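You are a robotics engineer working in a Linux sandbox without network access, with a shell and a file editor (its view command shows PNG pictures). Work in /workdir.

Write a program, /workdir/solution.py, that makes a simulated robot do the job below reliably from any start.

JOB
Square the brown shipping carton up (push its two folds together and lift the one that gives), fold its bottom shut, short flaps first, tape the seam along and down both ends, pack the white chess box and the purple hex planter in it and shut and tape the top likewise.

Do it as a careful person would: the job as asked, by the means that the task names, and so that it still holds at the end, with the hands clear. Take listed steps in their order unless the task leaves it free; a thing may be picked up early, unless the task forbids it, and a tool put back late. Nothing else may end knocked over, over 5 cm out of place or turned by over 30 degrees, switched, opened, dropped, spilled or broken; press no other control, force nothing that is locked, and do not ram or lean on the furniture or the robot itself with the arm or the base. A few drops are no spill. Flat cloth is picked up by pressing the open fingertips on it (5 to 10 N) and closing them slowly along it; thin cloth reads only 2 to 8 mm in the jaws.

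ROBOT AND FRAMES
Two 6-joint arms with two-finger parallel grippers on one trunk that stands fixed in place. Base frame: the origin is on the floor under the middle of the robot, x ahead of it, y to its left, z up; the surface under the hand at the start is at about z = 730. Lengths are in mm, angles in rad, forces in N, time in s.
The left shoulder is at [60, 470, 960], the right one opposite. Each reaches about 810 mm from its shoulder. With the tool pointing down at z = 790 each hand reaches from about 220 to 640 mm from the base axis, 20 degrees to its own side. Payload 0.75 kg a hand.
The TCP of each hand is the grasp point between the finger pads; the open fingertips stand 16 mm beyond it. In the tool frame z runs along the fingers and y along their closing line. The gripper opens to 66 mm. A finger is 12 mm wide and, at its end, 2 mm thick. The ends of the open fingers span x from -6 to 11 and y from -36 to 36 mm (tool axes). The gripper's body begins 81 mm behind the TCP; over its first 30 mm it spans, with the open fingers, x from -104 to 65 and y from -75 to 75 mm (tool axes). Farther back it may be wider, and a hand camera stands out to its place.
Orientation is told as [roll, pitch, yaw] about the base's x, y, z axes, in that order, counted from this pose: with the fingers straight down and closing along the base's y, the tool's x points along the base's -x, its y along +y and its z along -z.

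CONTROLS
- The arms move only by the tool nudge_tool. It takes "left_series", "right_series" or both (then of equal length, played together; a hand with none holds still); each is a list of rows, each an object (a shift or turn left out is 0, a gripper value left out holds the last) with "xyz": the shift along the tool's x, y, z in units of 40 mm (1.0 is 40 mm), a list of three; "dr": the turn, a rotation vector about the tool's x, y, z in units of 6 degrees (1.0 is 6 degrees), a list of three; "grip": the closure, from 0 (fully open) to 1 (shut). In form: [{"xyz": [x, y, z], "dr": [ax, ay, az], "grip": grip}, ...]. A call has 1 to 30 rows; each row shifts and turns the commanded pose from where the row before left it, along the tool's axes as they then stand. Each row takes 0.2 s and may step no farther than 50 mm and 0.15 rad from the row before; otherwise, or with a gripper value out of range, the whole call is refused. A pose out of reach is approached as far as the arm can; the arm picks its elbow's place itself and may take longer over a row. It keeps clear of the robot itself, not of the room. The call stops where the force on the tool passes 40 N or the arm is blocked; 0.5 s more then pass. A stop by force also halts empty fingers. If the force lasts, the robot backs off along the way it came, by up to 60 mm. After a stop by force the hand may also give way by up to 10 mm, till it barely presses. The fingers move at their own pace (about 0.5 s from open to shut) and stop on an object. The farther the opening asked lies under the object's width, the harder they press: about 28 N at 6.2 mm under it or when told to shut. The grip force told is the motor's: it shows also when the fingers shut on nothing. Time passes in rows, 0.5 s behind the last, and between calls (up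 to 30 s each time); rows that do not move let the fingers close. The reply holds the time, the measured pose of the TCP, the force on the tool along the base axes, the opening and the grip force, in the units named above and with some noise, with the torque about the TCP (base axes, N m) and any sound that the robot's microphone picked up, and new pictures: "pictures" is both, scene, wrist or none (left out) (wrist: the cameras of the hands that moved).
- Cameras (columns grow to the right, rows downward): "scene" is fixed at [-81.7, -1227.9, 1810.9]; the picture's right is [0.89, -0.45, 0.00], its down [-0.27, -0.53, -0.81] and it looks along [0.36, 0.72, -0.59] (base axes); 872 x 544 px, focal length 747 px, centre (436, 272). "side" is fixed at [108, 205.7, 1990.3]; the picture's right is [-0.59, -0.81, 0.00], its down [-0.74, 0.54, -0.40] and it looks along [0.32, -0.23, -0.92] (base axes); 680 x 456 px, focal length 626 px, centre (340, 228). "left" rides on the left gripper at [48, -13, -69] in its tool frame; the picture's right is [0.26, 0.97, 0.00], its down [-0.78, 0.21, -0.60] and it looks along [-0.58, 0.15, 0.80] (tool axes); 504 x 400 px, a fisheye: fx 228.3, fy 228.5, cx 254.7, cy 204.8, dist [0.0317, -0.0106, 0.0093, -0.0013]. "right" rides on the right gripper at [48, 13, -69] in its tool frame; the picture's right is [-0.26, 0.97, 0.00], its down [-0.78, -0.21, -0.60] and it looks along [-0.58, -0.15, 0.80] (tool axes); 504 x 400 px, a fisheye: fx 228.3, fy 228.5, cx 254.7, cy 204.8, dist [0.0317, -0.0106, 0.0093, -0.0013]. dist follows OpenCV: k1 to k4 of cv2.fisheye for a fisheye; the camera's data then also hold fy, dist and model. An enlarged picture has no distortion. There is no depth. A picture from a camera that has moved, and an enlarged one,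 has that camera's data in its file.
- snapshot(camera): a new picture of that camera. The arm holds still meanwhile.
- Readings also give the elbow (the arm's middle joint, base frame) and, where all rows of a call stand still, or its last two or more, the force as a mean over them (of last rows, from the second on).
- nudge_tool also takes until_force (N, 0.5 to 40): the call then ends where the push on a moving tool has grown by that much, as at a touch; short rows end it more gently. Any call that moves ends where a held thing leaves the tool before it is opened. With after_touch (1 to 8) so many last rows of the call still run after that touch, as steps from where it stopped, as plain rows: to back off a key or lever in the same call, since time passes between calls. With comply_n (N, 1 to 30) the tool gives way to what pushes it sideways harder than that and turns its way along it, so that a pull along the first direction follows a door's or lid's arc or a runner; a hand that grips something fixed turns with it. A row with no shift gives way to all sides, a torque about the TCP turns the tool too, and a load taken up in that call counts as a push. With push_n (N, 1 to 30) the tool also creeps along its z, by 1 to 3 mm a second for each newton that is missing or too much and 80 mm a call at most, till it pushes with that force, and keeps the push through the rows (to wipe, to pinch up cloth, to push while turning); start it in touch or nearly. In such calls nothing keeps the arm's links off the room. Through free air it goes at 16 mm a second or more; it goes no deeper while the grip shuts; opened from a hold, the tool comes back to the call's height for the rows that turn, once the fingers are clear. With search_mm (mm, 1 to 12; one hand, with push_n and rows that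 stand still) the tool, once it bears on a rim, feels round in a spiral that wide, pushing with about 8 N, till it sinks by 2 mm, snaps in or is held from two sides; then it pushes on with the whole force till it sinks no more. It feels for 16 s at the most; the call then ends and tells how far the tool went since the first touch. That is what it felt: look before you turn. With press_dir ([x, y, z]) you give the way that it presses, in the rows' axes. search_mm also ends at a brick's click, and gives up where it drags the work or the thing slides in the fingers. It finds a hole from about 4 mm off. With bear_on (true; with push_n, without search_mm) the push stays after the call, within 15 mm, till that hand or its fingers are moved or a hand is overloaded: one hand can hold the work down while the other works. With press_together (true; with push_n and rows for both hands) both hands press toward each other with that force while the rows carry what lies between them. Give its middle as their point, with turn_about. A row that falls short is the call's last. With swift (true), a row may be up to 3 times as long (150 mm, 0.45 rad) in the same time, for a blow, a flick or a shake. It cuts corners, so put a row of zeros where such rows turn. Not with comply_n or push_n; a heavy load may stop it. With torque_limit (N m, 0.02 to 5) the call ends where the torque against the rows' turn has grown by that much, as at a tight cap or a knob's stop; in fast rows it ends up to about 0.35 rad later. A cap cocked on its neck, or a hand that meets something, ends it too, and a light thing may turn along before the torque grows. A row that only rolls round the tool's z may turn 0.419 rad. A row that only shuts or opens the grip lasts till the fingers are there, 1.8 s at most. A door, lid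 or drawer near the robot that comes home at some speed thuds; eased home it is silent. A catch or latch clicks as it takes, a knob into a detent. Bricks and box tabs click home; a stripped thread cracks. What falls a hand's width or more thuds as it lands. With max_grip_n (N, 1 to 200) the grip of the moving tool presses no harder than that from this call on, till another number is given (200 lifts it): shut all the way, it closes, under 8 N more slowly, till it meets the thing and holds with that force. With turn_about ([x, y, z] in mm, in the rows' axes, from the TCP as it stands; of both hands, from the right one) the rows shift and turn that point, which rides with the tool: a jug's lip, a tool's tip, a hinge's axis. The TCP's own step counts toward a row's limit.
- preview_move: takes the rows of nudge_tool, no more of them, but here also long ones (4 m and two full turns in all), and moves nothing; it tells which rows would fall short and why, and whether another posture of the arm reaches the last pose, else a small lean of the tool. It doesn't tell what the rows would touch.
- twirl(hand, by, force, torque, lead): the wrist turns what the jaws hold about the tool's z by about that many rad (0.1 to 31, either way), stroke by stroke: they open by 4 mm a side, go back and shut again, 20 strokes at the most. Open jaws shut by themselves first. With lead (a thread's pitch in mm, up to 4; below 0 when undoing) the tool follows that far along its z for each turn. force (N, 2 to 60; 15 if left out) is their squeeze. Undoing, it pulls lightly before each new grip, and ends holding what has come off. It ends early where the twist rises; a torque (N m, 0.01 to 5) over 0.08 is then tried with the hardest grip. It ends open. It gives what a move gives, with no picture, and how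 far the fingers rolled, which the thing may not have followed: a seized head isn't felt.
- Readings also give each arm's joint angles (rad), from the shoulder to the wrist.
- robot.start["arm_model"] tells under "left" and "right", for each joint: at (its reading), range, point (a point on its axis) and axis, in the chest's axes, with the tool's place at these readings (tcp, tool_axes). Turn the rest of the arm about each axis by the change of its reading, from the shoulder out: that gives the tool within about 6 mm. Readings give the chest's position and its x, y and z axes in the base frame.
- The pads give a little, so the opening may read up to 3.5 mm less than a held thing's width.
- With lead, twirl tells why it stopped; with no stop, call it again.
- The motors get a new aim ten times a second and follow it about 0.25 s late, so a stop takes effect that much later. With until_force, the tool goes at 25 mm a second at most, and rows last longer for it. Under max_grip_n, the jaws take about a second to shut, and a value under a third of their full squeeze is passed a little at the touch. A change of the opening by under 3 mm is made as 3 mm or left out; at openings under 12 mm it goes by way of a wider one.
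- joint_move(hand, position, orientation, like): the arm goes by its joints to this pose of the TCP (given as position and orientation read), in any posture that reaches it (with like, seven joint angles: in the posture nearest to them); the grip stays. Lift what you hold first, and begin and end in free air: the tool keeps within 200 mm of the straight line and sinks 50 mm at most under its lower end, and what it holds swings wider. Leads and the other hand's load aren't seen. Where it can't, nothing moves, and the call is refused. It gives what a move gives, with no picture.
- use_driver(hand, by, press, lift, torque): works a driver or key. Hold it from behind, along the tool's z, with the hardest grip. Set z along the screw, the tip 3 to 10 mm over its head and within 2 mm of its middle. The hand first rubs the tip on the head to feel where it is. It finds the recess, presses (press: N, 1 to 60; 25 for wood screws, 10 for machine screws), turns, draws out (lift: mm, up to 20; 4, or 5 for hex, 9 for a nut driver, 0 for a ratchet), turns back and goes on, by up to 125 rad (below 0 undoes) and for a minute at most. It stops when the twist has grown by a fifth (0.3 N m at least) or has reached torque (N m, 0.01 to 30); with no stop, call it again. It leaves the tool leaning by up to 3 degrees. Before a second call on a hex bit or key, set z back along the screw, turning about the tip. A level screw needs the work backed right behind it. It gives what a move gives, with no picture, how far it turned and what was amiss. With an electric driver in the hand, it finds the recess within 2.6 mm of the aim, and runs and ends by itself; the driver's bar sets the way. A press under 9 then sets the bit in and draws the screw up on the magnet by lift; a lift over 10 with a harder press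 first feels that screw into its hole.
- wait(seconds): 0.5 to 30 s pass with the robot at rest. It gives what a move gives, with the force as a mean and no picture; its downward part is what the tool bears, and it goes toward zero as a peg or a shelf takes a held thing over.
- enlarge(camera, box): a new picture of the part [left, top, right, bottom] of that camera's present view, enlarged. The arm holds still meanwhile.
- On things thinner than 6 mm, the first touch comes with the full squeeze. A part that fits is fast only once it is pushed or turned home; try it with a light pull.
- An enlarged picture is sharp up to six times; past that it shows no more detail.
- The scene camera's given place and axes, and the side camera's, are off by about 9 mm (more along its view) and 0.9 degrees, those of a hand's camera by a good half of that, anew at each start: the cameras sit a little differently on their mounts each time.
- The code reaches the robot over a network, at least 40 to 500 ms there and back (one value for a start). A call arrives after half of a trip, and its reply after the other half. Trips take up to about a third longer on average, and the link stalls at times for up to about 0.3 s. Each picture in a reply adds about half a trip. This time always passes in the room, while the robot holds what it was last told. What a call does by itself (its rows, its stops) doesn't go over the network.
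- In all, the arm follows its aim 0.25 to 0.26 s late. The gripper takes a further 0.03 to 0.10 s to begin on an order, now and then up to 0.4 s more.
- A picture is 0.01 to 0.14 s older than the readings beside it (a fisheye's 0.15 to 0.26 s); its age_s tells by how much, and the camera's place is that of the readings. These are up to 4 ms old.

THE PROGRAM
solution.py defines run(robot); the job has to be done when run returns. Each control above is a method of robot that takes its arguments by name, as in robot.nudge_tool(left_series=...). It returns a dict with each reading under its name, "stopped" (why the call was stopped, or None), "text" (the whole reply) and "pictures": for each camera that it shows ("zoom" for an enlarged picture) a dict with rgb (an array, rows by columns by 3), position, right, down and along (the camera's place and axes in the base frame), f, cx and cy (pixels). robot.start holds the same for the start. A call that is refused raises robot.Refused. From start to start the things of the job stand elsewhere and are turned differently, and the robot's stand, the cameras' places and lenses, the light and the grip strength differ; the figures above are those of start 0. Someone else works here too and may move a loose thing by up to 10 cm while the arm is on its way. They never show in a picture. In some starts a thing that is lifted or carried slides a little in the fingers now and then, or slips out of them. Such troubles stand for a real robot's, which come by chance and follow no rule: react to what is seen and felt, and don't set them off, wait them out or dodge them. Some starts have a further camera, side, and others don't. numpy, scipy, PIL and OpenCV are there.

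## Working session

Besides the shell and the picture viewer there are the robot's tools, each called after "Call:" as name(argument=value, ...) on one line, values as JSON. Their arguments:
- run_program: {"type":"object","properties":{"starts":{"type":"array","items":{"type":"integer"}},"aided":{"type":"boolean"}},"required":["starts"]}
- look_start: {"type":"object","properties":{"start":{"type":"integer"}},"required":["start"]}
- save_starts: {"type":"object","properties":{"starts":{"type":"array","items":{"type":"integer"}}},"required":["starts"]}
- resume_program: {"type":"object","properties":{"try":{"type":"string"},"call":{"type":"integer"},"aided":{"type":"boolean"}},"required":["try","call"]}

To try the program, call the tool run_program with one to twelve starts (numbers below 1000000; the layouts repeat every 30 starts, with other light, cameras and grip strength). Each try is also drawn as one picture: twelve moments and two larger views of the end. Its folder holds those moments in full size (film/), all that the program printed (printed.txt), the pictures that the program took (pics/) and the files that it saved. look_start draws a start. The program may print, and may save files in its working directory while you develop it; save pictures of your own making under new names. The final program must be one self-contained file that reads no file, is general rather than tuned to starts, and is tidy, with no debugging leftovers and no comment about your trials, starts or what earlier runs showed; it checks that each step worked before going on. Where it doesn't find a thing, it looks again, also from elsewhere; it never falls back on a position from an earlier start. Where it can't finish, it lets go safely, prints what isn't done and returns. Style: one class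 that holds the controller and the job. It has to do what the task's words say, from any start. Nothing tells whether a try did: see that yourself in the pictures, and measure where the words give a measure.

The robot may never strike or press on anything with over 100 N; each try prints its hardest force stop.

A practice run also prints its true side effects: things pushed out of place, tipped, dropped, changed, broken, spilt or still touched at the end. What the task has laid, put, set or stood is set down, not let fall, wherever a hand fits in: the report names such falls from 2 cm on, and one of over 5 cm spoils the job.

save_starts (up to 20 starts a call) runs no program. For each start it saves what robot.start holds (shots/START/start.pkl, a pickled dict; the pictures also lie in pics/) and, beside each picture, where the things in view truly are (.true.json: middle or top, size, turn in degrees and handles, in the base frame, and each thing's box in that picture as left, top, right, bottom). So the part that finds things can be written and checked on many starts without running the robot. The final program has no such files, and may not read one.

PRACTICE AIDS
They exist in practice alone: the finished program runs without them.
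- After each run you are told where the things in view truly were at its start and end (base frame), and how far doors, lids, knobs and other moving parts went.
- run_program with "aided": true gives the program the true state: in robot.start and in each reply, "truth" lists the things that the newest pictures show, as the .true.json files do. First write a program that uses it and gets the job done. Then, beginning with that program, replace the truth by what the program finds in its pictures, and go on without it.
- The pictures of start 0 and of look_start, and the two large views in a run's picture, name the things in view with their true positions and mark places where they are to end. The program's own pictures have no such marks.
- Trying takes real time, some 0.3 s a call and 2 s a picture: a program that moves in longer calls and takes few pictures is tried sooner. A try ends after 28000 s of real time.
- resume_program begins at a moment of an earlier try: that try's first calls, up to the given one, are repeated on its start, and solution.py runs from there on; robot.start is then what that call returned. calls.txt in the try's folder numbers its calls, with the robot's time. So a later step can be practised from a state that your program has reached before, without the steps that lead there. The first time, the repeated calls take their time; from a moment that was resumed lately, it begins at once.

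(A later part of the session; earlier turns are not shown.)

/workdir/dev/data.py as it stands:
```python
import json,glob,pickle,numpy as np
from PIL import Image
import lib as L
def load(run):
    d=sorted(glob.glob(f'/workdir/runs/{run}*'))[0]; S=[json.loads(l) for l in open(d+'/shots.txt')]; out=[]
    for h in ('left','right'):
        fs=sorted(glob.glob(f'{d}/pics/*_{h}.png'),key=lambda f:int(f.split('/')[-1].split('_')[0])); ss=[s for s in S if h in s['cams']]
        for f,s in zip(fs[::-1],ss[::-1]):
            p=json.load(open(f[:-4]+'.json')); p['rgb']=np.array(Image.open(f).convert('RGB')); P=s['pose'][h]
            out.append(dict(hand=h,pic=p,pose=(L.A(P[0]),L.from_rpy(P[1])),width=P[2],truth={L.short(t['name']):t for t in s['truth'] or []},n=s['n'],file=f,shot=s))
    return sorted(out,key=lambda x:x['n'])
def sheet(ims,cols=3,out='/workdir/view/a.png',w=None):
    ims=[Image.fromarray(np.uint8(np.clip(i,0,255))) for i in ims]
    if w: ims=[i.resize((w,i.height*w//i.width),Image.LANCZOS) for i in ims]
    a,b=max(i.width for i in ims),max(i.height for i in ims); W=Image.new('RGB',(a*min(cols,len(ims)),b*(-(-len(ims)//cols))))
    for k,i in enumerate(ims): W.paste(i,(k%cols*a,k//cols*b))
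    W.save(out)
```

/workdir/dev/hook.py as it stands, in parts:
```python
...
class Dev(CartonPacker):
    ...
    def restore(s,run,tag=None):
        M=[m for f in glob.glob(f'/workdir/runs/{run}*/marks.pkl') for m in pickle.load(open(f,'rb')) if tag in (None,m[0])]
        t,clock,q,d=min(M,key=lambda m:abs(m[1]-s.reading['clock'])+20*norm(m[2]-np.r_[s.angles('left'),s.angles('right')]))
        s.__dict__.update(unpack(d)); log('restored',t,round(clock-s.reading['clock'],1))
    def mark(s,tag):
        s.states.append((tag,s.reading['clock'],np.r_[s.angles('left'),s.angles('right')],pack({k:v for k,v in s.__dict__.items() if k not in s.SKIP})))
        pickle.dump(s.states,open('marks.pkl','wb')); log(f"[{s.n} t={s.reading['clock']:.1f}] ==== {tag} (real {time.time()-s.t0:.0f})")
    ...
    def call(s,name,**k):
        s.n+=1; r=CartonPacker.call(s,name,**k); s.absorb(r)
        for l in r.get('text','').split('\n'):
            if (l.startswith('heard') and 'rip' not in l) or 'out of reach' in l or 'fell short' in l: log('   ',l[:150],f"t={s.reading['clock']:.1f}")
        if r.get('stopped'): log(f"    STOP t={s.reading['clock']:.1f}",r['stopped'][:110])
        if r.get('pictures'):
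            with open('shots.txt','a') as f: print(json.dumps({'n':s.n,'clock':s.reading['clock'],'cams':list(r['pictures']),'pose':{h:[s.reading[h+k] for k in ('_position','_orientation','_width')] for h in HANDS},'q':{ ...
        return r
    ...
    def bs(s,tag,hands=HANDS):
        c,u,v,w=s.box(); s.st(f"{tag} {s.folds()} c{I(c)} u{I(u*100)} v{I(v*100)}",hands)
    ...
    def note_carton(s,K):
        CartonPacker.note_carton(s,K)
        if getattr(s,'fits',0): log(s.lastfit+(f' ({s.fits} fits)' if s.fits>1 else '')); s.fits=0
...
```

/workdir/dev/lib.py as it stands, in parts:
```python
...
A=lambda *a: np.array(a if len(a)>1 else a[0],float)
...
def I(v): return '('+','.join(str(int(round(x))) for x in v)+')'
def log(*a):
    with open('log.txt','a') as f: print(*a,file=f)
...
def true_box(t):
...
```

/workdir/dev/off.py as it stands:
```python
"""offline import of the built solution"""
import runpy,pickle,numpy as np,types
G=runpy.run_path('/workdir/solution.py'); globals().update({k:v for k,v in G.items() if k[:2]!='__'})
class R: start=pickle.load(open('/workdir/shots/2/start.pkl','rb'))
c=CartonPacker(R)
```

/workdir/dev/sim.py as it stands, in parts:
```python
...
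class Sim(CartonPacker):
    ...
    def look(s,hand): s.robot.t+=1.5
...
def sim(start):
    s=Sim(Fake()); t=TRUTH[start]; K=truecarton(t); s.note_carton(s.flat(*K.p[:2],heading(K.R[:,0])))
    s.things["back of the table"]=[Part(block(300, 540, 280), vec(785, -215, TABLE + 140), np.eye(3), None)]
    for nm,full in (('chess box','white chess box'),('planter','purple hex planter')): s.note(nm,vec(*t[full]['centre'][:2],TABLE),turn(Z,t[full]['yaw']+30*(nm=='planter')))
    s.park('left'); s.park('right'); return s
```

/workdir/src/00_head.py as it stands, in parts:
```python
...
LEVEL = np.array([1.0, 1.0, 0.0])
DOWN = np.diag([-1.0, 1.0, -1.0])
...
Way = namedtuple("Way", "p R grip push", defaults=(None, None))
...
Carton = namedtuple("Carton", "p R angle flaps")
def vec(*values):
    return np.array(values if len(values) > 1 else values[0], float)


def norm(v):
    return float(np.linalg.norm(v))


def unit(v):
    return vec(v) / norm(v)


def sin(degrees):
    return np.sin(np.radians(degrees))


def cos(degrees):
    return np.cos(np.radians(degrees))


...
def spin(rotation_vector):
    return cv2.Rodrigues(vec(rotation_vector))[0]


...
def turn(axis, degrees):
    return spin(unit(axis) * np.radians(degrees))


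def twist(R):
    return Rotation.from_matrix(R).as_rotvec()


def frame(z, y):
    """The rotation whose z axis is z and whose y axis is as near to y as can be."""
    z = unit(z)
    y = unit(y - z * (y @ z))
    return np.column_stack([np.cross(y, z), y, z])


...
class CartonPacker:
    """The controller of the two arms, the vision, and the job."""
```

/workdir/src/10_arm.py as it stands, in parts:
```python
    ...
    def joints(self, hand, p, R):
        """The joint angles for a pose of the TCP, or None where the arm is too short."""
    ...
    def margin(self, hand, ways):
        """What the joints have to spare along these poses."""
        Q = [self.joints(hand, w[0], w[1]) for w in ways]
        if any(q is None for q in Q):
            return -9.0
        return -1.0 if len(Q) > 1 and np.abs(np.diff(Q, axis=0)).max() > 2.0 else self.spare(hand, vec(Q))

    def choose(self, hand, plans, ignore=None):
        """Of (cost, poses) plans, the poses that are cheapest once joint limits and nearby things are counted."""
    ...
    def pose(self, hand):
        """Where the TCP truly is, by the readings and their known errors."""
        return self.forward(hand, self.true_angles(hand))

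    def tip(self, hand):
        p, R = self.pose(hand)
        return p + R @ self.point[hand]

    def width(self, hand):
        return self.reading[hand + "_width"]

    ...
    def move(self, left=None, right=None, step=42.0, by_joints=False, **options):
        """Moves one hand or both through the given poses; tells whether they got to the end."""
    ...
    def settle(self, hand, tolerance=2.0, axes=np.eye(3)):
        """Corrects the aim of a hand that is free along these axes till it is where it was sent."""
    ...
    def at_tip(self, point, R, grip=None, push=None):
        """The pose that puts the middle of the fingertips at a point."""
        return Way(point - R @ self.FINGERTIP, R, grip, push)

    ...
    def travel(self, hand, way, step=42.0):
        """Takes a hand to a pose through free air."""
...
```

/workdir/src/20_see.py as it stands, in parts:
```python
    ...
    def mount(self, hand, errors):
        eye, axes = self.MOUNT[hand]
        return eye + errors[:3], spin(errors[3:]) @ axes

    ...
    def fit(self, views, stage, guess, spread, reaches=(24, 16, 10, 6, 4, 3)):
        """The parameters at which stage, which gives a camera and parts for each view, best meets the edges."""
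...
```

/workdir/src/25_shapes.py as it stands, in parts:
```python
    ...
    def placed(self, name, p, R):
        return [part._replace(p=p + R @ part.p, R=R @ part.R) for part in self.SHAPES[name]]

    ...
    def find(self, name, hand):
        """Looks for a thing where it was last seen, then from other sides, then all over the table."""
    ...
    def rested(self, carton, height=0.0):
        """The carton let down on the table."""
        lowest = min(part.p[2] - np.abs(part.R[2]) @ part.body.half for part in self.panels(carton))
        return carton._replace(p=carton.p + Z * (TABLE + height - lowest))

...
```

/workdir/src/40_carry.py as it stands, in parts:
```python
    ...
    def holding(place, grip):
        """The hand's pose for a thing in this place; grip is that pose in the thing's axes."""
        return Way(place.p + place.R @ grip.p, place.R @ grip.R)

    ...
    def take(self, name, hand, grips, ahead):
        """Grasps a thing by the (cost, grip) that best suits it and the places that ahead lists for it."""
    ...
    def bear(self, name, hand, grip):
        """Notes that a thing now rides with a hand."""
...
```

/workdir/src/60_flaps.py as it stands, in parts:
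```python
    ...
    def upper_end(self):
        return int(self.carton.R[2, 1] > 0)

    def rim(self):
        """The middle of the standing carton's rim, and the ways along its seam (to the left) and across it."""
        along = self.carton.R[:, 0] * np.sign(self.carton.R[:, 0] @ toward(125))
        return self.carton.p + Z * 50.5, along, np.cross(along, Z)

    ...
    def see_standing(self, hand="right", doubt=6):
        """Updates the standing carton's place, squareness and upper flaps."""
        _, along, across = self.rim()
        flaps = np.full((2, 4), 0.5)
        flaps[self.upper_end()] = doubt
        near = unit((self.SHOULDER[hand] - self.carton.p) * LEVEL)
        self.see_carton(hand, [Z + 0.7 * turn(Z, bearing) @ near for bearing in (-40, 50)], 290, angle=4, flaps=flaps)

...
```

View /workdir/runs/053_start2/film.png

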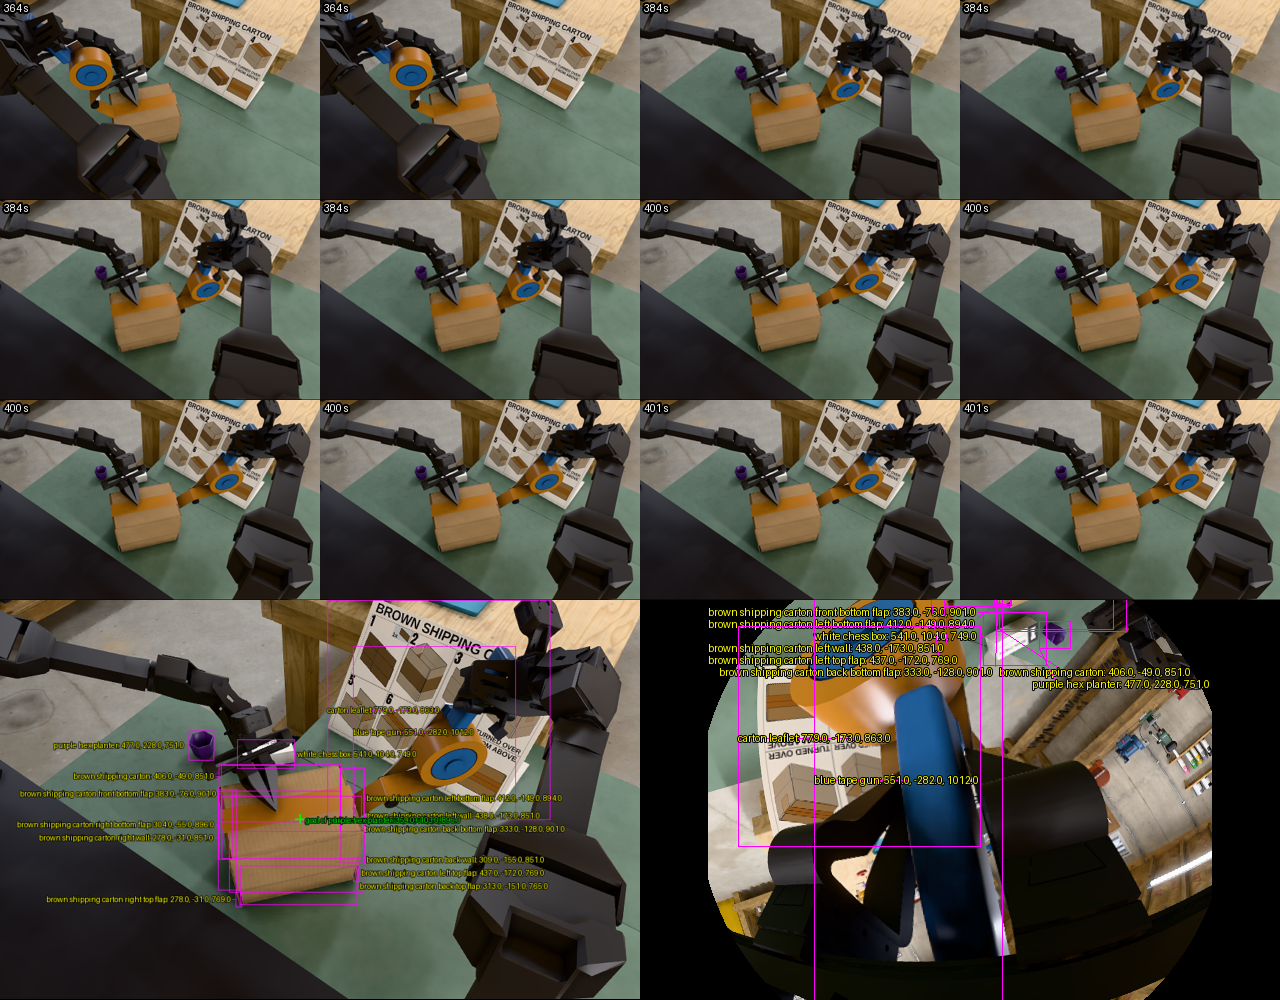

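```bash
cd /workdir; ls runs/042*/pics runs/043*/pics runs/040*/pics runs/039*/pics runs/038*/pics runs/051*/pics | grep -v json | tr '\n' ' '; cat tools/mont.py; cat runs/039*/log.txt runs/040*/log.txt | cut -c1-200 | head -40
```

```text
runs/038_start2/pics: 146_left.png 147_side.png 153_left.png 161_left.png 162_side.png  runs/039_start2/pics: 163_side.png 164_side.png 167_right.png 173_right.png 174_right.png 175_right.png 175_scene.png 176_right.png 176_scene.png 177_side.png 182_scene.png 183_zoom.png 184_side.png 190_zoom.png 191_side.png  runs/040_start2/pics: 186_side.png 200_scene.png 201_zoom.png 202_side.png 203_zoom.png 204_side.png  runs/042_start2/pics: 186_side.png 188_right.png 189_side.png 195_scene.png 196_zoom.png 197_side.png 201_zoom.png 202_left.png 203_right.png 204_side.png  runs/043_start2/pics: 202_side.png 206_left.png 207_side.png  runs/051_start2/pics: 277_side.png 280_left.png 282_right.png 289_right.png 292_right.png #!/usr/bin/env python3
"""mont.py RUN [pattern ...] [-c cols] [-w cellwidth]: montage of a run's pictures -> view/a.png"""
import sys, glob, os, re
from PIL import Image, ImageDraw
a=sys.argv[1:]; cols=3; w=480; out='view/a.png'; pats=[]; lo=-1; hi=1e9
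while a:
    x=a.pop(0)
    if x=='-c': cols=int(a.pop(0))
    elif x=='-w': w=int(a.pop(0))
    elif x=='-o': out=a.pop(0)
    elif x=='-r': lo=int(a.pop(0)); hi=int(a.pop(0))
    else: pats.append(x)
run=pats.pop(0)
d=sorted(glob.glob('/workdir/runs/*'))[-1] if run=='L' else sorted(glob.glob(f'/workdir/runs/{run}*'))[0]
fs=[]
for p in pats or ['']:
    fs+=sorted(glob.glob(f'{d}/{p}') if '/' in p else glob.glob(f'{d}/pics/*{p}*.png'))
def num(f):
    m=re.match(r'\d+',os.path.basename(f)); return int(m.group()) if m else 0
fs=[f for f in fs if lo<=num(f)<=hi]
ims=[Image.open(f).convert('RGB') for f in fs]
ims=[i.resize((w,int(i.height*w/i.width)),Image.LANCZOS) for i in ims]
h=max(i.height for i in ims); rows=(len(ims)+cols-1)//cols
W=Image.new('RGB',(w*min(cols,len(ims)),h*rows))
for j,(f,i) in enumerate(zip(fs,ims)):
    ImageDraw.Draw(i).text((3,2),os.path.basename(f)[:-4],fill=(255,255,0))
    W.paste(i,((j%cols)*w,(j//cols)*h))
W.save('/workdir/'+out); print(d,len(fs),W.size)
[2 t=198.6] pressed w89 B[91 90 88 90] T[1 0 -1 2] c(361,-92,851) u(-75,66,0) v(0,0,-100) |l p(343,-91,927) e(0,-1,10) F(-2,0,21) |r p(401,-327,1044) e(0,0,0) F(4,2,0) 
pick q [-0.04  0.48  1.84 -0.13  0.45 -2.89] [-0.05  0.66  1.74 -0.15  0.37 -2.87]
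[9 t=214.1] grip rol(748,-575,757) dr(10,-8,-2) rot(-1,0,2) lean90 w22.9 |r p(564,-503,757) e(0,4,4) F(-2,1,3) 
[10 t=217.5] lifted rol(721,-578,791) dr(-7,-1,-99) rot(4,30,-2) lean62 w21.7 |r p(559,-498,879) e(-3,1,-12) F(13,-1,-8) 
[11 t=220.1] high rol(673,-600,1009) dr(8,16,-97) rot(5,30,0) lean63 w21.7 |r p(510,-515,1084) e(-4,1,-19) F(0,0,-9) 
hold [123.85  29.66 152.27] [-2.75 -0.03 -1.35]
transit {'table': (185, 'gun0'), 'platform': (137, 'upper'), 'leaflet': (20, 'gun2'), 'carton': (48, 'gun0'), 'arm': (141, 'gun1/hand0')} [ 0.17  0.42  0.95  0.7   1.45 -0.6 ]
[13 t=226.7] start rol(486,-186,964) dr(10,17,17) rot(-5,6,-3) lean-6 w21.7 |r p(556,-260,1119) e(0,-6,-5) F(-17,-3,-12) 
[14 t=228.7] roll0 gap0.9 along-8 side-4 phi-68 ax(-0,1) w21.7 w89 B[91 90 88 90] T c(361,-93) |r p(551,-254,1094) e(5,-3,-9) F(16,4,1) 
[15 t=229.9] roll1 gap2.8 along-6 side-2 phi-68 ax(0,2) w21.7 w89 B[91 90 88 90] T c(361,-93) |r p(547,-248,1056) e(6,-5,-13) F(18,4,-1) 
[16 t=231.3] roll2 gap1.1 along-0 side-1 phi-68 ax(0,2) w21.7 w89 B[91 90 88 90] T c(361,-93) |r p(540,-241,1017) e(5,-5,-12) F(16,4,-2) 
[17 t=232.3] roll3 gap1.4 along-2 side-4 phi-69 ax(-2,2) w21.7 w89 B[91 90 88 90] T c(361,-93) |r p(535,-234,1007) e(5,-5,-12) F(17,4,-3) 
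[21 t=234.9] roll0 gap1.3 along-1 side3 phi-69 ax(0,2) w21.7 w89 B[91 90 88 90] T c(361,-93) |r p(530,-226,1009) e(8,-7,-11) F(17,2,-3) 
[22 t=235.8] roll1 gap1.5 along1 side4 phi-70 ax(3,2) w21.7 w89 B[91 90 88 90] T c(361,-93) |r p(526,-228,1011) e(9,-10,-10) F(17,2,-4) 
[23 t=237.1] roll2 gap0.4 along-7 side-11 phi-71 ax(-3,2) w22.0 w89 B[91 90 88 90] T c(361,-93) |r p(521,-230,1019) e(6,-10,-16) F(3,-1,-10) 
[24 t=238.5] roll3 gap1.2 along8 side1 phi-71 ax(-1,1) w21.7 w89 B[91 90 88 90] T c(361,-93) |r p(526,-225,1050) e(5,-12,-6) F(-8,-5,-10) 
[25 t=239.7] roll4 gap1.2 along1 side1 phi-71 ax(-1,1) w21.7 w89 B[91 90 88 90] T c(361,-93) |r p(526,-225,1058) e(6,-12,-8) F(-6,-5,-10) 
[2 t=234.0] roll0 gap0.6 along-0 side8 phi-69 ax(3,2) w21.7 w89 B[91 90 88 90] T c(361,-93) |r p(530,-226,1009) e(8,-7,-11) F(16,3,-4) 
[3 t=235.2] roll1 gap1.6 along-0 side5 phi-70 ax(5,2) w21.7 w89 B[91 90 88 90] T c(361,-93) |r p(523,-230,1011) e(10,-12,-10) F(16,2,-3) 
[4 t=236.4] roll2 gap1.0 along-8 side-16 phi-71 ax(-4,2) w22.0 w89 B[91 90 88 90] T c(361,-93) |r p(517,-232,1020) e(7,-11,-16) F(3,-2,-11) 
[5 t=238.0] roll3 gap0.5 along12 side4 phi-71 ax(1,1) w22.0 w89 B[91 90 88 90] T c(361,-93) |r p(523,-225,1055) e(5,-14,-2) F(-12,-6,-10) 
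[6 t=239.0] roll4 gap0.3 along-2 side-7 phi-71 ax(-5,1) w22.0 w89 B[91 90 88 90] T c(361,-93) |r p(523,-225,1056) e(6,-12,-7) F(-6,-5,-10) 
[7 t=240.2] roll5 gap-2.1 along6 side7 phi-71 ax(1,1) w22.0 w89 B[91 90 88 90] T c(361,-93) |r p(524,-221,1073) e(4,-12,-1) F(-12,-6,-7) 
[8 t=241.2] corner0 gap-1.5 along-6 side3 phi-41 ax(-2,0) w22.0 w89 B[91 90 88 90] T c(361,-93) |r p(525,-222,1071) e(11,-10,-2) F(14,2,2) 
['heard: rip']
[9 t=242.2] corner1 gap-6.7 along-13 side5 phi-11 ax(-0,2) w22.0 w89 B[91 90 88 90] T c(361,-93) |r p(524,-224,1070) e(12,-12,-8) F(18,2,1) 
[10 t=243.4] corner2 gap-8.4 along-9 side6 phi18 ax(-1,4) w22.0 w89 B[91 90 88 90] T c(361,-93) |r p(517,-223,1076) e(15,-14,-6) F(18,1,1) 
['heard: rip']
[11 t=245.3] top0 gap-7.8 along-19 side-8 phi11 ax(-1,1) w22.3 w89 B[91 90 88 90] T c(361,-93) |r p(494,-215,1088) e(20,-24,0) F(17,-2,5) a3 
[12 t=247.6] top1 gap-7.0 along-33 side-6 phi-1 ax(-2,2) w23.6 w89 B[91 90 88 90] T c(360,-92) |r p(470,-185,1101) e(31,-33,5) F(16,-3,5) a5 
[13 t=250.7] top2 gap0.3 along57 side-24 phi1 ax(-9,2) w21.7 w91 B[92 91 89 90] T c(356,-93) |r p(403,-113,1111) e(10,-8,8) F(0,-6,0) 
```

```bash
cd /workdir; python3 - <<'E'
from PIL import Image
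fs=['runs/042_start2/pics/202_left.png','runs/043_start2/pics/206_left.png','runs/042_start2/pics/203_right.png','runs/051_start2/pics/280_left.png','runs/042_start2/pics/201_zoom.png','runs/039_start2/pics/173_right.png']
W=Image.new('RGB',(504*3,800))
for i,f in enumerate(fs):
    im=Image.open(f).convert('RGB'); im.thumbnail((504,400)); W.paste(im,((i%3)*504,(i//3)*400))
W.save('view/a.png')
E
```

```text
(no output)
```

View /workdir/view/a.png

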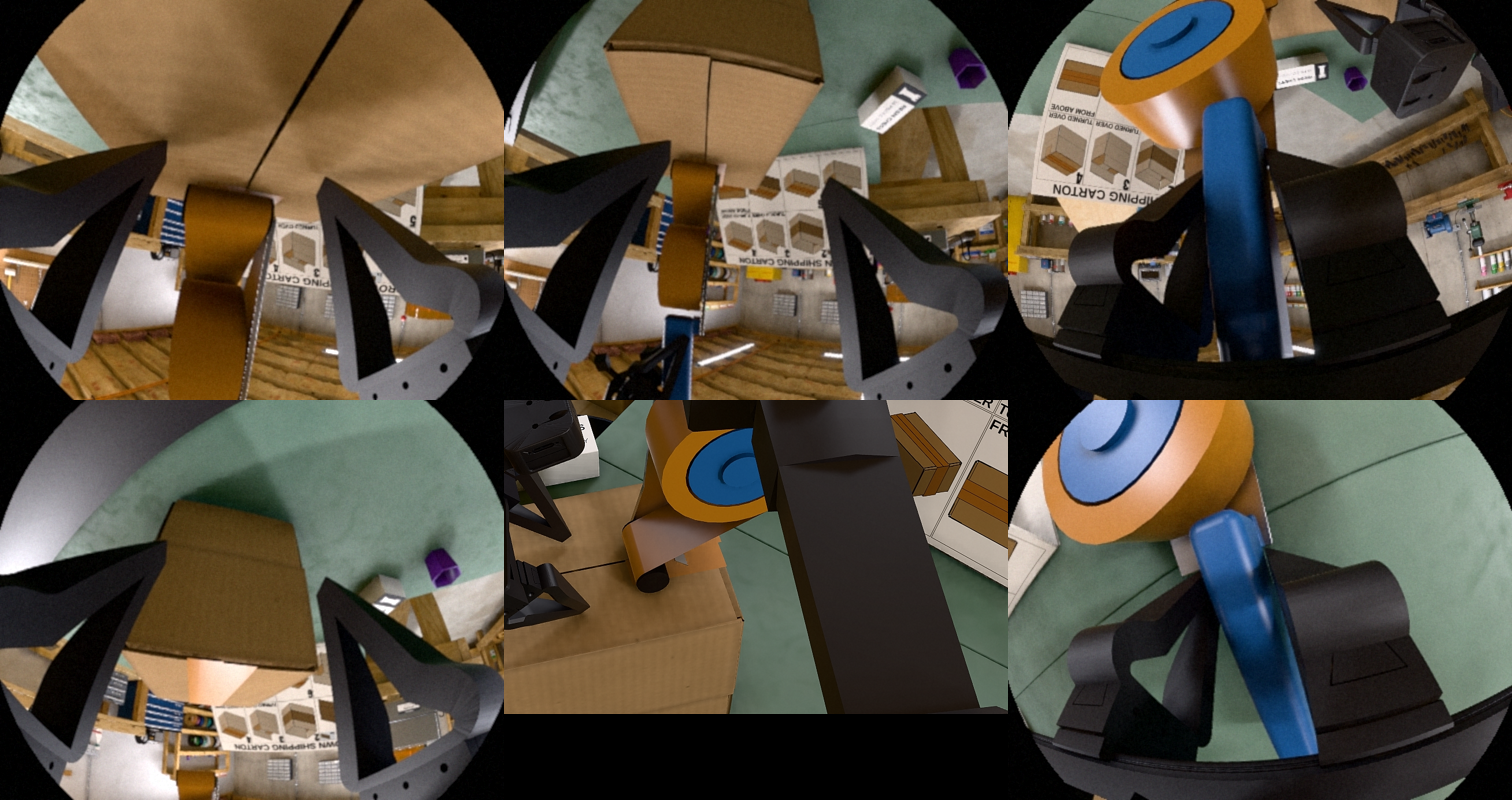

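```bash
cd /workdir
cat > src/70_tape.py <<'E'

    # ------------------------------------------------------------------ the tape

    END = LENGTH / 2 + PLY

    def take_gun(self):
        """Grasps the gun by the front of its handle, the hand leaning back over it, and lifts it."""
        self.find("tape gun", "right")
        grips = [(3 * abs(skew) + 2 * abs(tilt - 32),
                  Way(vec(-78, -25.6, 25), turn(Z, skew) @ turn(Y, -tilt) @ DOWN @ turn(Z, 180)))
                 for skew in range(-12, 13, 2) for tilt in (24, 28, 32, 36)]
        grip, (lifted,) = self.take("tape gun", "right", grips, lambda place: [(0, [Way(place.p + Z * 110, place.R)])])
        self.in_hand(grip)
        self.move(right=lifted, step=12)
        self.see_gun()

    def in_hand(self, grip):
        """Notes how the gun lies in the right hand."""
        self.gun = grip
        self.bear("tape gun", "right", grip)
        self.point["right"], self.load["right"] = (self.ROLLER - grip.p) @ grip.R, ((vec(-10, -10, 29) - grip.p) @ grip.R, 4)

    def see_gun(self):
        """Measures how the gun lies in the right hand, where it swivels and slides."""
        view = self.look("right")
        camera = self.mount("right", self.errors["right"][6:])

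        def grip(x):
            return Way(self.gun.p + x[:3], spin(np.radians(x[3:])) @ self.gun.R)

        def stage(x):
            p, R = grip(x)[:2]
            return [(camera, self.placed("tape gun", -p @ R, R.T))]

        found = max((self.fit([view], stage, vec(0, 0, 0, 0, swivel, 0), vec(6, 1, 4, 2, 10, 2), (32, 24, 16, 10, 6, 4))
                     for swivel in (0, -12, -24, 12)), key=lambda found: found.count)
        self.in_hand(grip(found.x))
        return found

    def station(self, s, pitch, force=0, gap=0):
        """The right hand's pose with the roller on the seam, s from its middle; past the ends, s runs down the walls.

        Pitch is how far the gun's nose points back along the seam.
        """
        middle, along, _ = self.rim()
        down = max(abs(s) - self.END, 0)
        out = along * np.sign(s) if down else Z
        roller = middle + along * np.clip(s, -self.END, self.END) + Z * (self.PLY - down) + out * (self.ROLLER_RADIUS + gap)
        x, y = -Z * cos(pitch) - along * sin(pitch), Z * sin(pitch) - along * cos(pitch)
        R = np.column_stack([x, y, np.cross(x, y)])
        return self.holding(Way(roller - R @ self.ROLLER, R), self.gun)._replace(push=-out * force)

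    def roll(self, stations, step=5):
        """Leads the roller through stations, and keeps correcting its drift along the face that it is on."""
        for station in stations:
            way = self.station(*station)
            self.move(right=way, step=step)
            lag = self.lag("right")
            if norm(way.push):
                lag -= unit(way.push) * (lag @ unit(way.push))
            self.trim["right"] = np.clip(self.trim["right"] + 0.7 * lag, -25, 25)
            self.roller(station)

    def hold_flaps(self):
        """Presses both long flaps level, with one open finger on each."""
        middle, along, across = self.rim()
        above, *pressing = self.choose("left", [
            (0, [self.at_tip(middle + along * 50 + Z * height, R, 0, -Z * force)
                 for height, force in ((75, 0), (48, 0), (36, 8), (24, 14), (12, 20), (4, 24))])
            for R in (frame(-along * sin(37) - Z * cos(37), side * across) for side in (1, -1)) if R[2, 0] < 0])
        self.travel("left", above)
        self.move(left=pressing[0], step=15)
        self.settle("left", 1.5)
        self.move(left=pressing[1:], step=8)

    def hold_side(self):
        """Presses on the carton beside the seam, out of the gun's way."""
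        middle, along, across = self.rim()
        spot, ahead = middle + along * 65 + across * 54 + Z * self.PLY, -0.46 * along - 0.89 * across
        above, near, pressing = self.choose("left", [
            (0, [self.at_tip(spot + Z * height, frame(ahead * sin(58) - Z * cos(58), side * np.cross(Z, ahead)), 1, -Z * force)
                 for height, force in ((60, 0), (18, 0), (0, 20))]) for side in (1, -1)])
        self.travel("left", above)
        self.move(left=near, step=15)
        self.settle("left")
        self.move(left=pressing, step=8)
E
cat >> dev/hook.py <<'E'
from scipy.optimize import least_squares
def gun_true(s):
    g=s.truth['blue tape gun']; G0=s.pose('right')[1]@s.gun.R.T; d=A(g['handles'][0])-A(g['centre'])
    def f(w):
        G=spin(w)@G0
        return np.r_[G@A(-93.3,-18.4,0)-d,(np.degrees(np.arccos(G[2,2]))-g['tilt'])*1.5,w*3]
    G=spin(least_squares(f,np.zeros(3)).x)@G0
    return A(g['centre'])+s.off+G@(A(35.5,8.5,-29)+s.ROLLER),G
def roller(s,tag=''):
    r,G=gun_true(s); p,u,v,w=L.true_box(s.truth)[:4]; _,e,n=s.rim(); e=unit(u*LEVEL)*np.sign(u@e); n=np.cross(e,Z); F=np.array([e,n,Z]); top=p+s.off+Z*54.3
    rips=sum(l.count('rip') for l in s.sounds); s.sounds=[]
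    log(f"[{s.n} t={s.reading['clock']:.0f}] {tag} rol{I(F@(r-top))} err{I(F@(s.tip('right')-r))} lag{I(F@s.lag('right'))} g{np.degrees(np.arctan2(-G[:,0]@e,-G[2,0])):.0f} ax({G[:,2]@e*57:.0f},{G[2,2]*57:.0f}) w{s.width('right'):.1f} c{I(p[:2])} {s.folds()} {'r'*rips}{'' if 'blue tape gun' in s.fresh else '?'}")
Dev.roller=roller
def see_gun(s):
    f=CartonPacker.see_gun(s); r,G=gun_true(s); e=np.degrees(twist((s.pose('right')[1]@s.gun.R.T).T@G))
    log(f"  gun {f.share:.2f}/{f.count} p{I(s.gun.p)} tilt{np.degrees(np.arcsin(s.gun.R[0,2])):.0f} err{I((s.tip('right')-r)@G)} rot{I(e)} lag{I(s.lag('right'))}"); return f
Dev.see_gun=see_gun
E
cat > /tmp/k.py <<'E'
exec(open('dev/vis.py').read()); exec(open('dev/sim.py').read()); Sim.probe=Sim.mark=Sim.roller=lambda *a:0
s=sim(2)
for top in (0,1):
  fl=np.zeros((2,4)); fl[0]=90; fl[1]=90*top
  K=s.rested(Carton(vec(350,-125,0),turn(Z,-42)@turn(X,90 if top else -90),90.,fl)); s.note_carton(K)
  print('top',top,K.p,s.upper_end())
  for tilt in (30,40,52):
    s.in_hand(Way(vec(-78,-25.6,25),turn(Y,-tilt)@DOWN@turn(Z,180)))
    print(' tilt',tilt)
    for sx,ps in ((-169,(-50,-40,-30,-20)),(-115,(-40,-30,-20)),(-105,(-25,-10)),(0,(10,20)),(105,(35,45)),(115,(45,52,60)),(169,(30,45,52,60))):
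        print('   ',sx,[(p,round(s.margin('right',[s.station(sx,p)]),2)) for p in ps], s.joints('right',*s.station(sx,ps[1])[:2]))
E
tools/build; python3 /tmp/k.py
```

```text
1313 solution.py
top 0 [ 350.  -125.   852.5] 0
 tilt 30
    -169 [(-50, np.float64(0.68)), (-40, np.float64(0.82)), (-30, np.float64(0.77)), (-20, np.float64(0.62))] [-0.    0.4   1.77  1.43  1.05 -1.29]
    -115 [(-40, np.float64(0.91)), (-30, np.float64(0.81)), (-20, np.float64(0.67))] [ 0.06  0.19  1.77  1.28  0.96 -1.16]
    -105 [(-25, np.float64(0.73)), (-10, np.float64(0.51))] [ 0.29 -0.08  1.89  1.03  0.66 -1.08]
    0 [(10, np.float64(0.22)), (20, np.float64(0.36))] [ 1.12 -0.19  2.   -0.98  0.51  0.75]
    105 [(35, np.float64(0.85)), (45, np.float64(0.97))] [ 1.65  0.23  1.67 -1.32  1.12  0.92]
    115 [(45, np.float64(0.94)), (52, np.float64(0.85)), (60, np.float64(0.75))] [ 1.72  0.37  1.6  -1.37  1.21  0.92]
    169 [(30, np.float64(0.75)), (45, np.float64(0.86)), (52, np.float64(0.77)), (60, np.float64(0.66))] [ 1.68  0.36  1.73 -1.4   1.11  1.14]
 tilt 40
    -169 [(-50, np.float64(0.63)), (-40, np.float64(0.78)), (-30, np.float64(0.86)), (-20, np.float64(0.7))] [ 0.01  0.44  1.62  1.19  1.14 -1.08]
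    -115 [(-40, np.float64(0.85)), (-30, np.float64(0.93)), (-20, np.float64(0.8))] [ 0.07  0.24  1.61  1.04  1.08 -0.95]
    -105 [(-25, np.float64(0.87)), (-10, np.float64(0.66))] [ 0.31 -0.03  1.74  0.72  0.81 -0.79]
    0 [(10, np.float64(0.47)), (20, np.float64(0.58))] [ 1.13 -0.14  1.85 -0.71  0.73  0.5 ]
    105 [(35, np.float64(1.0)), (45, np.float64(0.92))] [ 1.65  0.3   1.5  -1.14  1.27  0.76]
    115 [(45, np.float64(0.87)), (52, np.float64(0.77)), (60, np.float64(0.66))] [ 1.72  0.45  1.42 -1.2   1.36  0.77]
    169 [(30, np.float64(0.85)), (45, np.float64(0.81)), (52, np.float64(0.71)), (60, np.float64(0.59))] [ 1.68  0.41  1.57 -1.19  1.22  0.95]
 tilt 52
    -169 [(-50, np.float64(0.55)), (-40, np.float64(0.7)), (-30, np.float64(0.85)), (-20, np.float64(0.88))] [ 0.03  0.52  1.41  0.97  1.3  -0.88]
    -115 [(-40, np.float64(0.76)), (-30, np.float64(0.89)), (-20, np.float64(1.0))] [ 0.1   0.33  1.4   0.83  1.28 -0.75]
    -105 [(-25, np.float64(0.97)), (-10, np.float64(0.91))] [ 0.34  0.06  1.54  0.5   1.06 -0.58]
    0 [(10, np.float64(0.77)), (20, np.float64(0.85))] [ 1.14 -0.04  1.65 -0.55  1.    0.35]
    105 [(35, np.float64(0.83)), (45, np.float64(0.71))] [ 1.63  0.41  1.25 -0.98  1.49  0.61]
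    115 [(45, np.float64(0.71)), (52, np.float64(0.63)), (60, np.float64(0.53))] [ 1.7   0.57  1.16 -1.06  1.57  0.62]
    169 [(30, np.float64(0.93)), (45, np.float64(0.72)), (52, np.float64(0.61)), (60, np.float64(0.48))] [ 1.66  0.5   1.35 -1.    1.4   0.78]
top 1 [ 350.  -125.   782.4] 1
 tilt 30
    -169 [(-50, np.float64(0.53)), (-40, np.float64(0.67)), (-30, np.float64(0.75)), (-20, np.float64(0.6))] [-0.    0.55  1.8   1.54  1.03 -1.5 ]
    -115 [(-40, np.float64(0.79)), (-30, np.float64(0.76)), (-20, np.float64(0.61))] [ 0.06  0.3   1.87  1.44  0.91 -1.42]
    -105 [(-25, np.float64(0.67)), (-10, np.float64(0.42))] [ 0.29  0.01  2.04  1.35  0.57 -1.46]
    0 [(10, np.float64(0.05)), (20, np.float64(0.27))] [ 1.12 -0.11  2.16 -1.44  0.42  1.27]
    105 [(35, np.float64(0.79)), (45, np.float64(0.9))] [ 1.65  0.32  1.79 -1.42  1.08  1.15]
    115 [(45, np.float64(0.83)), (52, np.float64(0.74)), (60, np.float64(0.63))] [ 1.72  0.48  1.68 -1.45  1.18  1.12]
    169 [(30, np.float64(0.72)), (45, np.float64(0.73)), (52, np.float64(0.63)), (60, np.float64(0.51))] [ 1.68  0.49  1.79 -1.5   1.08  1.35]
 tilt 40
    -169 [(-50, np.float64(0.5)), (-40, np.float64(0.65)), (-30, np.float64(0.78)), (-20, np.float64(0.61))] [ 0.01  0.57  1.67  1.28  1.08 -1.27]
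    -115 [(-40, np.float64(0.75)), (-30, np.float64(0.84)), (-20, np.float64(0.68))] [ 0.07  0.33  1.73  1.16  0.99 -1.16]
    -105 [(-25, np.float64(0.75)), (-10, np.float64(0.51))] [ 0.31  0.03  1.91  0.91  0.66 -1.04]
    0 [(10, np.float64(0.26)), (20, np.float64(0.41))] [ 1.13 -0.08  2.03 -0.94  0.56  0.79]
    105 [(35, np.float64(0.9)), (45, np.float64(0.85))] [ 1.65  0.37  1.63 -1.21  1.19  0.96]
    115 [(45, np.float64(0.78)), (52, np.float64(0.68)), (60, np.float64(0.56))] [ 1.72  0.54  1.51 -1.25  1.3   0.95]
    169 [(30, np.float64(0.77)), (45, np.float64(0.69)), (52, np.float64(0.59)), (60, np.float64(0.46))] [ 1.68  0.53  1.65 -1.27  1.16  1.14]
 tilt 52
    -169 [(-50, np.float64(0.43)), (-40, np.float64(0.6)), (-30, np.float64(0.76)), (-20, np.float64(0.73))] [ 0.03  0.62  1.48  1.02  1.21 -1.04]
    -115 [(-40, np.float64(0.68)), (-30, np.float64(0.83)), (-20, np.float64(0.84))] [ 0.1   0.39  1.54  0.89  1.14 -0.92]
    -105 [(-25, np.float64(0.92)), (-10, np.float64(0.71))] [ 0.34  0.09  1.73  0.58  0.86 -0.72]
    0 [(10, np.float64(0.55)), (20, np.float64(0.66))] [ 1.14 -0.01  1.85 -0.65  0.81  0.52]
    105 [(35, np.float64(0.9)), (45, np.float64(0.76))] [ 1.63  0.46  1.41 -1.01  1.37  0.78]
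    115 [(45, np.float64(0.7)), (52, np.float64(0.59)), (60, np.float64(0.46))] [ 1.7   0.63  1.28 -1.07  1.47  0.79]
    169 [(30, np.float64(0.85)), (45, np.float64(0.63)), (52, np.float64(0.51)), (60, np.float64(0.37))] [ 1.66  0.6   1.44 -1.04  1.31  0.94]
```

```bash
cd /workdir; cat > tests/t.py <<'E'
def test(c):
    c.restore('073_start2')
    c.take_gun(); c.call('snapshot',camera='scene'); c.mark('gun')
    c.travel('right',c.station(-125,-35,0,60),step=25); c.see_gun(); c.see_standing('left')
    c.hold_flaps(); c.bs('held'); c.see_gun(); c.mark('held')
    c.roll([(-160,-42,0,25),(-166,-42,0,6)],10); c.see_gun(); c.look('left')
    c.roll([(-166,-42,3),(-166,-42,5),(-150,-40,5),(-135,-37,5),(-118,-33,5)])
    c.roll([(-110,-28,0,5),(-108,-15,0,6),(-103,-10,0,4)]); c.see_gun(); c.look('left')
    c.roll([(-103,-10,10),(-85,-5,10),(-65,0,10),(-45,5,10),(-25,10,10),(-5,15,10)]); c.look('left'); c.mark('half')
E
tools/build tests/t.py
```

```text
1411 solution.py
```

Call:
resume_program(try="073_start2", call=213, aided=true)

```text
start 2: the program ran to its end; ended at 504 s after 76 calls; force stops 0; side effects: order carton back bottom is still touched; order carton front bottom is still touched; order gun is still touched; picture: runs/074_start2/film.png
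truly, at the start (base frame, mm): brown shipping carton middle [385.0, -88.0, 732.0], turned -100.0 degrees; white chess box middle [536.0, 98.0, 749.0], turned -46.0 degrees; brown shipping carton inside top [341.0, -80.0, 803.0], turned -100.0 degrees; purple hex planter middle [477.0, 228.0, 751.0], turned -63.0 degrees; brown shipping carton back wall middle [361.0, -225.0, 741.0], turned to 178.0 degrees (shut 90.0, open 0.0); brown shipping carton back bottom flap middle [276.0, -211.0, 741.0], turned to 0.0 degrees (shut 90.0, open 0.0); brown shipping carton back top flap middle [447.0, -240.0, 741.0], turned to 0.0 degrees (shut 90.0, open 0.0); brown shipping carton right bottom flap middle [274.0, -246.0, 734.0], turned to -0.0 degrees (shut 90.0, open 0.0); brown shipping carton left wall middle [391.0, -53.0, 738.0], turned to 2.0 degrees (shut 90.0, open 0.0); brown shipping carton front bottom flap middle [300.0, -73.0, 732.0], turned to 0.0 degrees (shut 90.0, open 0.0); brown shipping carton front top flap middle [470.0, -102.0, 732.0], turned to 0.0 degrees (shut 90.0, open 0.0); brown shipping carton left bottom flap middle [310.0, -39.0, 738.0], turned to 0.0 degrees (shut 90.0, open 0.0); brown shipping carton left top flap middle [472.0, -67.0, 738.0], turned to 0.0 degrees (shut 90.0, open 0.0); carton leaflet middle [779.0, -173.0, 863.0], turned -94.0 degrees
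truly, at the end (base frame, mm): brown shipping carton middle [297.0, -170.0, 851.0], turned -43.0 degrees; white chess box middle [508.0, 184.0, 749.0], turned -91.0 degrees; brown shipping carton inside top [346.0, -117.0, 896.0], turned -43.0 degrees; purple hex planter middle [293.0, 188.0, 751.0], turned -65.0 degrees; brown shipping carton left bottom flap middle [294.0, -72.0, 896.0], turned to 93.2 degrees (shut 90.0, open 0.0); brown shipping carton front bottom flap middle [321.0, -144.0, 905.0], turned to 84.9 degrees (shut 90.0, open 0.0); brown shipping carton back bottom flap middle [374.0, -94.0, 902.0], turned to 90.7 degrees (shut 90.0, open 0.0); brown shipping carton left wall middle [269.0, -47.0, 851.0], turned to 87.8 degrees (shut 90.0, open 0.0); blue tape gun middle [335.0, -135.0, 1053.0], turned -122.0 degrees; brown shipping carton back wall middle [398.0, -68.0, 851.0], turned to 92.2 degrees (shut 90.0, open 0.0); brown shipping carton right bottom flap middle [401.0, -166.0, 893.0], turned to 98.3 degrees (shut 90.0, open 0.0); brown shipping carton left top flap middle [269.0, -47.0, 769.0], turned to 0.1 degrees (shut 90.0, open 0.0); brown shipping carton front top flap middle [297.0, -170.0, 765.0], turned to 0.7 degrees (shut 90.0, open 0.0); brown shipping carton right wall middle [426.0, -191.0, 851.0], turned to 87.8 degrees (shut 90.0, open 0.0); brown shipping carton back top flap middle [398.0, -68.0, 765.0], turned to -0.0 degrees (shut 90.0, open 0.0)
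truly, parts that move: brown shipping carton back wall turns from 90 (shut) to 0 (open) degrees: 178 at the start, 45 to 178 on the way, 92.2 at the end; brown shipping carton back bottom flap turns from 90 (shut) to 0 (open) degrees: 0 at the start, -2.5 to 90.7 on the way, 90.7 at the end; brown shipping carton back top flap turns from 90 (shut) to 0 (open) degrees: 0 at the start, -2.4 to 8 on the way, -0 at the end; brown shipping carton right bottom flap turns from 90 (shut) to 0 (open) degrees: -0 at the start, -0 to 172 on the way, 98.3 at the end; brown shipping carton left wall turns from 90 (shut) to 0 (open) degrees: 2 at the start, 2 to 135 on the way, 87.8 at the end; brown shipping carton front bottom flap turns from 90 (shut) to 0 (open) degrees: 0 at the start, -0.3 to 89 on the way, 84.9 at the end; brown shipping carton front top flap turns from 90 (shut) to 0 (open) degrees: 0 at the start, -5 to 7.5 on the way, 0.7 at the end; brown shipping carton left bottom flap turns from 90 (shut) to 0 (open) degrees: 0 at the start, 0 to 172 on the way, 93.2 at the end
```

```bash
cd /workdir; tools/l
```

```text
# 074_start2
restored folded 0.0
  locate tape  False
  locate tape  False
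  locate tape  False
  locate tape  False
  gun 0.87/47 p(-84,-26,21) tilt48 err(6,12,1) rot(0,0,-2) lag(-1,0,4)
[246 433.6] ==== gun (real 37)
  gun 0.75/40 p(-90,-26,20) tilt48 err(2,3,-6) rot(-1,0,-1) lag(-1,-15,-19)
  carton 0.86/265 at(350,-111,852) az-40 w86 (90,93,47,35) err(-1,1,0) 0.2 true w87 B[93 95 45 41] T[0 ? 2 -1]
[261 461.7] held w88 B[93 95 85 90] c(352,-119,851) |l p(302,-70,922) lag(5,-4,0) w65 |r p(599,-303,1039) lag(-3,-14,-19) w22
  gun 0.81/43 p(-90,-26,21) tilt48 err(3,4,-5) rot(0,1,-2) lag(-3,-14,-19)
[262 463.0] ==== held (real 71)
[264 465] (-160, -42, 0, 25) rol(-138,10,-26) err(0,4,-4) lag(-7,-14,-21) g-46 ax(2,-3) w21.7 c(352,-119) w88 B[93 97 85 91] T[0 0 1 0]
[265 467] (-166, -42, 0, 6) rol(-124,0,-52) err(0,5,-3) lag(-3,-4,-2) g-46 ax(1,-3) w21.7 c(352,-119) w88 B[93 97 85 91] T[0 0 1 0]
  gun 0.77/41 p(-89,-26,20) tilt48 err(3,5,-8) rot(-1,0,-2) lag(0,-5,-2)
[270 471] (-166, -42, 3) rol(-123,1,-54) err(5,6,6) lag(-3,-6,-9) g-44 ax(1,-4) w22.3 c(352,-119) w88 B[93 98 85 91] T[0 0 1 0] r
[271 472] (-166, -42, 5) rol(-124,2,-64) err(14,6,18) lag(-11,-8,-11) g-41 ax(1,-4) w23.6 c(352,-119) w88 B[93 98 85 91] T[0 0 1 0]
[272 474] (-150, -40, 5) rol(-122,-12,-52) err(16,16,20) lag(-15,-3,-9) g-39 ax(-5,-6) w23.9 c(351,-119) w88 B[93 98 85 91] T[0 0 1 0]
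[273 476] (-135, -37, 5) rol(-124,-16,-37) err(21,18,22) lag(-18,-1,-12) g-35 ax(-6,-6) w24.2 c(351,-119) w88 B[93 98 85 91] T[0 0 1 0]
[274 478] (-118, -33, 5) rol(-122,-21,-18) err(25,25,22) lag(-23,-3,-13) g-31 ax(-10,-6) w24.8 c(351,-119) w88 B[93 98 85 91] T[0 0 1 0]
[275 480] (-110, -28, 0, 5) rol(-134,-36,-23) err(15,24,10) lag(-7,13,11) g-26 ax(-8,-2) w23.2 c(351,-119) w88 B[93 98 85 91]
[276 484] (-108, -15, 0, 6) rol(-120,-15,4) err(9,6,5) lag(4,11,10) g-14 ax(-1,-2) w22.3 c(351,-119) w88 B[93 98 85 91]
[277 485] (-103, -10, 0, 4) rol(-112,-7,9) err(7,3,4) lag(2,5,4) g-10 ax(-1,-2) w22.3 c(351,-119) w88 B[93 98 85 91]
  gun 0.79/44 p(-94,-27,20) tilt47 err(4,5,-11) rot(-5,-1,-1) lag(1,6,6)
[282 490] (-103, -10, 10) rol(-137,-38,-7) err(-5,6,-4) lag(39,32,25) g-6 ax(-5,3) w22.3 c(351,-119) w88 B[93 98 85 91]
[283 493] (-85, -5, 10) rol(-121,-15,-16) err(6,6,-2) lag(31,9,31) g4 ax(-3,4) w22.9 c(351,-119) w88 B[93 98 85 91]
[284 495] (-65, 0, 10) rol(-121,-33,-8) err(25,20,-5) lag(32,14,26) g14 ax(-10,9) w26.0 c(351,-119) w88 B[93 98 85 91] T[0 0 1 0]
[285 498] (-45, 5, 10) rol(-112,-42,10) err(40,30,-12) lag(27,14,15) g23 ax(-11,13) w29.4 c(348,-119) w88 B[93 98 85 91] T[0 0 1 -0]
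    heard: snap t=500.1
[286 500] (-25, 10, 10) rol(36,-81,18) err(-28,69,-20) lag(-34,15,15) g2 ax(-5,20) w21.7 c(347,-119) w88 B[93 98 85 91] T[0 0 1 -0]
[287 502] (-5, 15, 10) rol(38,-84,18) err(-36,82,-26) lag(-9,4,21) g4 ax(2,26) w21.7 c(347,-119) w88 B[93 98 85 91] T[0 0 1 -0]
[288 503.8] ==== half (real 119)
[288 503.8] end (real 119)
```

```bash
cd /workdir; ls runs/074_start2/pics | grep png | tr '\n' ' '; tools/mont.py 074 right left -c 5 -w 380 -r 213 300
```

```text
255_right.png 258_right.png 261_right.png 264_right.png 267_right.png 270_right.png 274_right.png 277_right.png 280_right.png 287_right.png 288_scene.png 291_right.png 294_left.png 297_left.png 304_right.png 308_right.png 310_left.png 321_right.png 323_left.png 331_left.png /workdir/runs/074_start2 13 (1900, 903)
```

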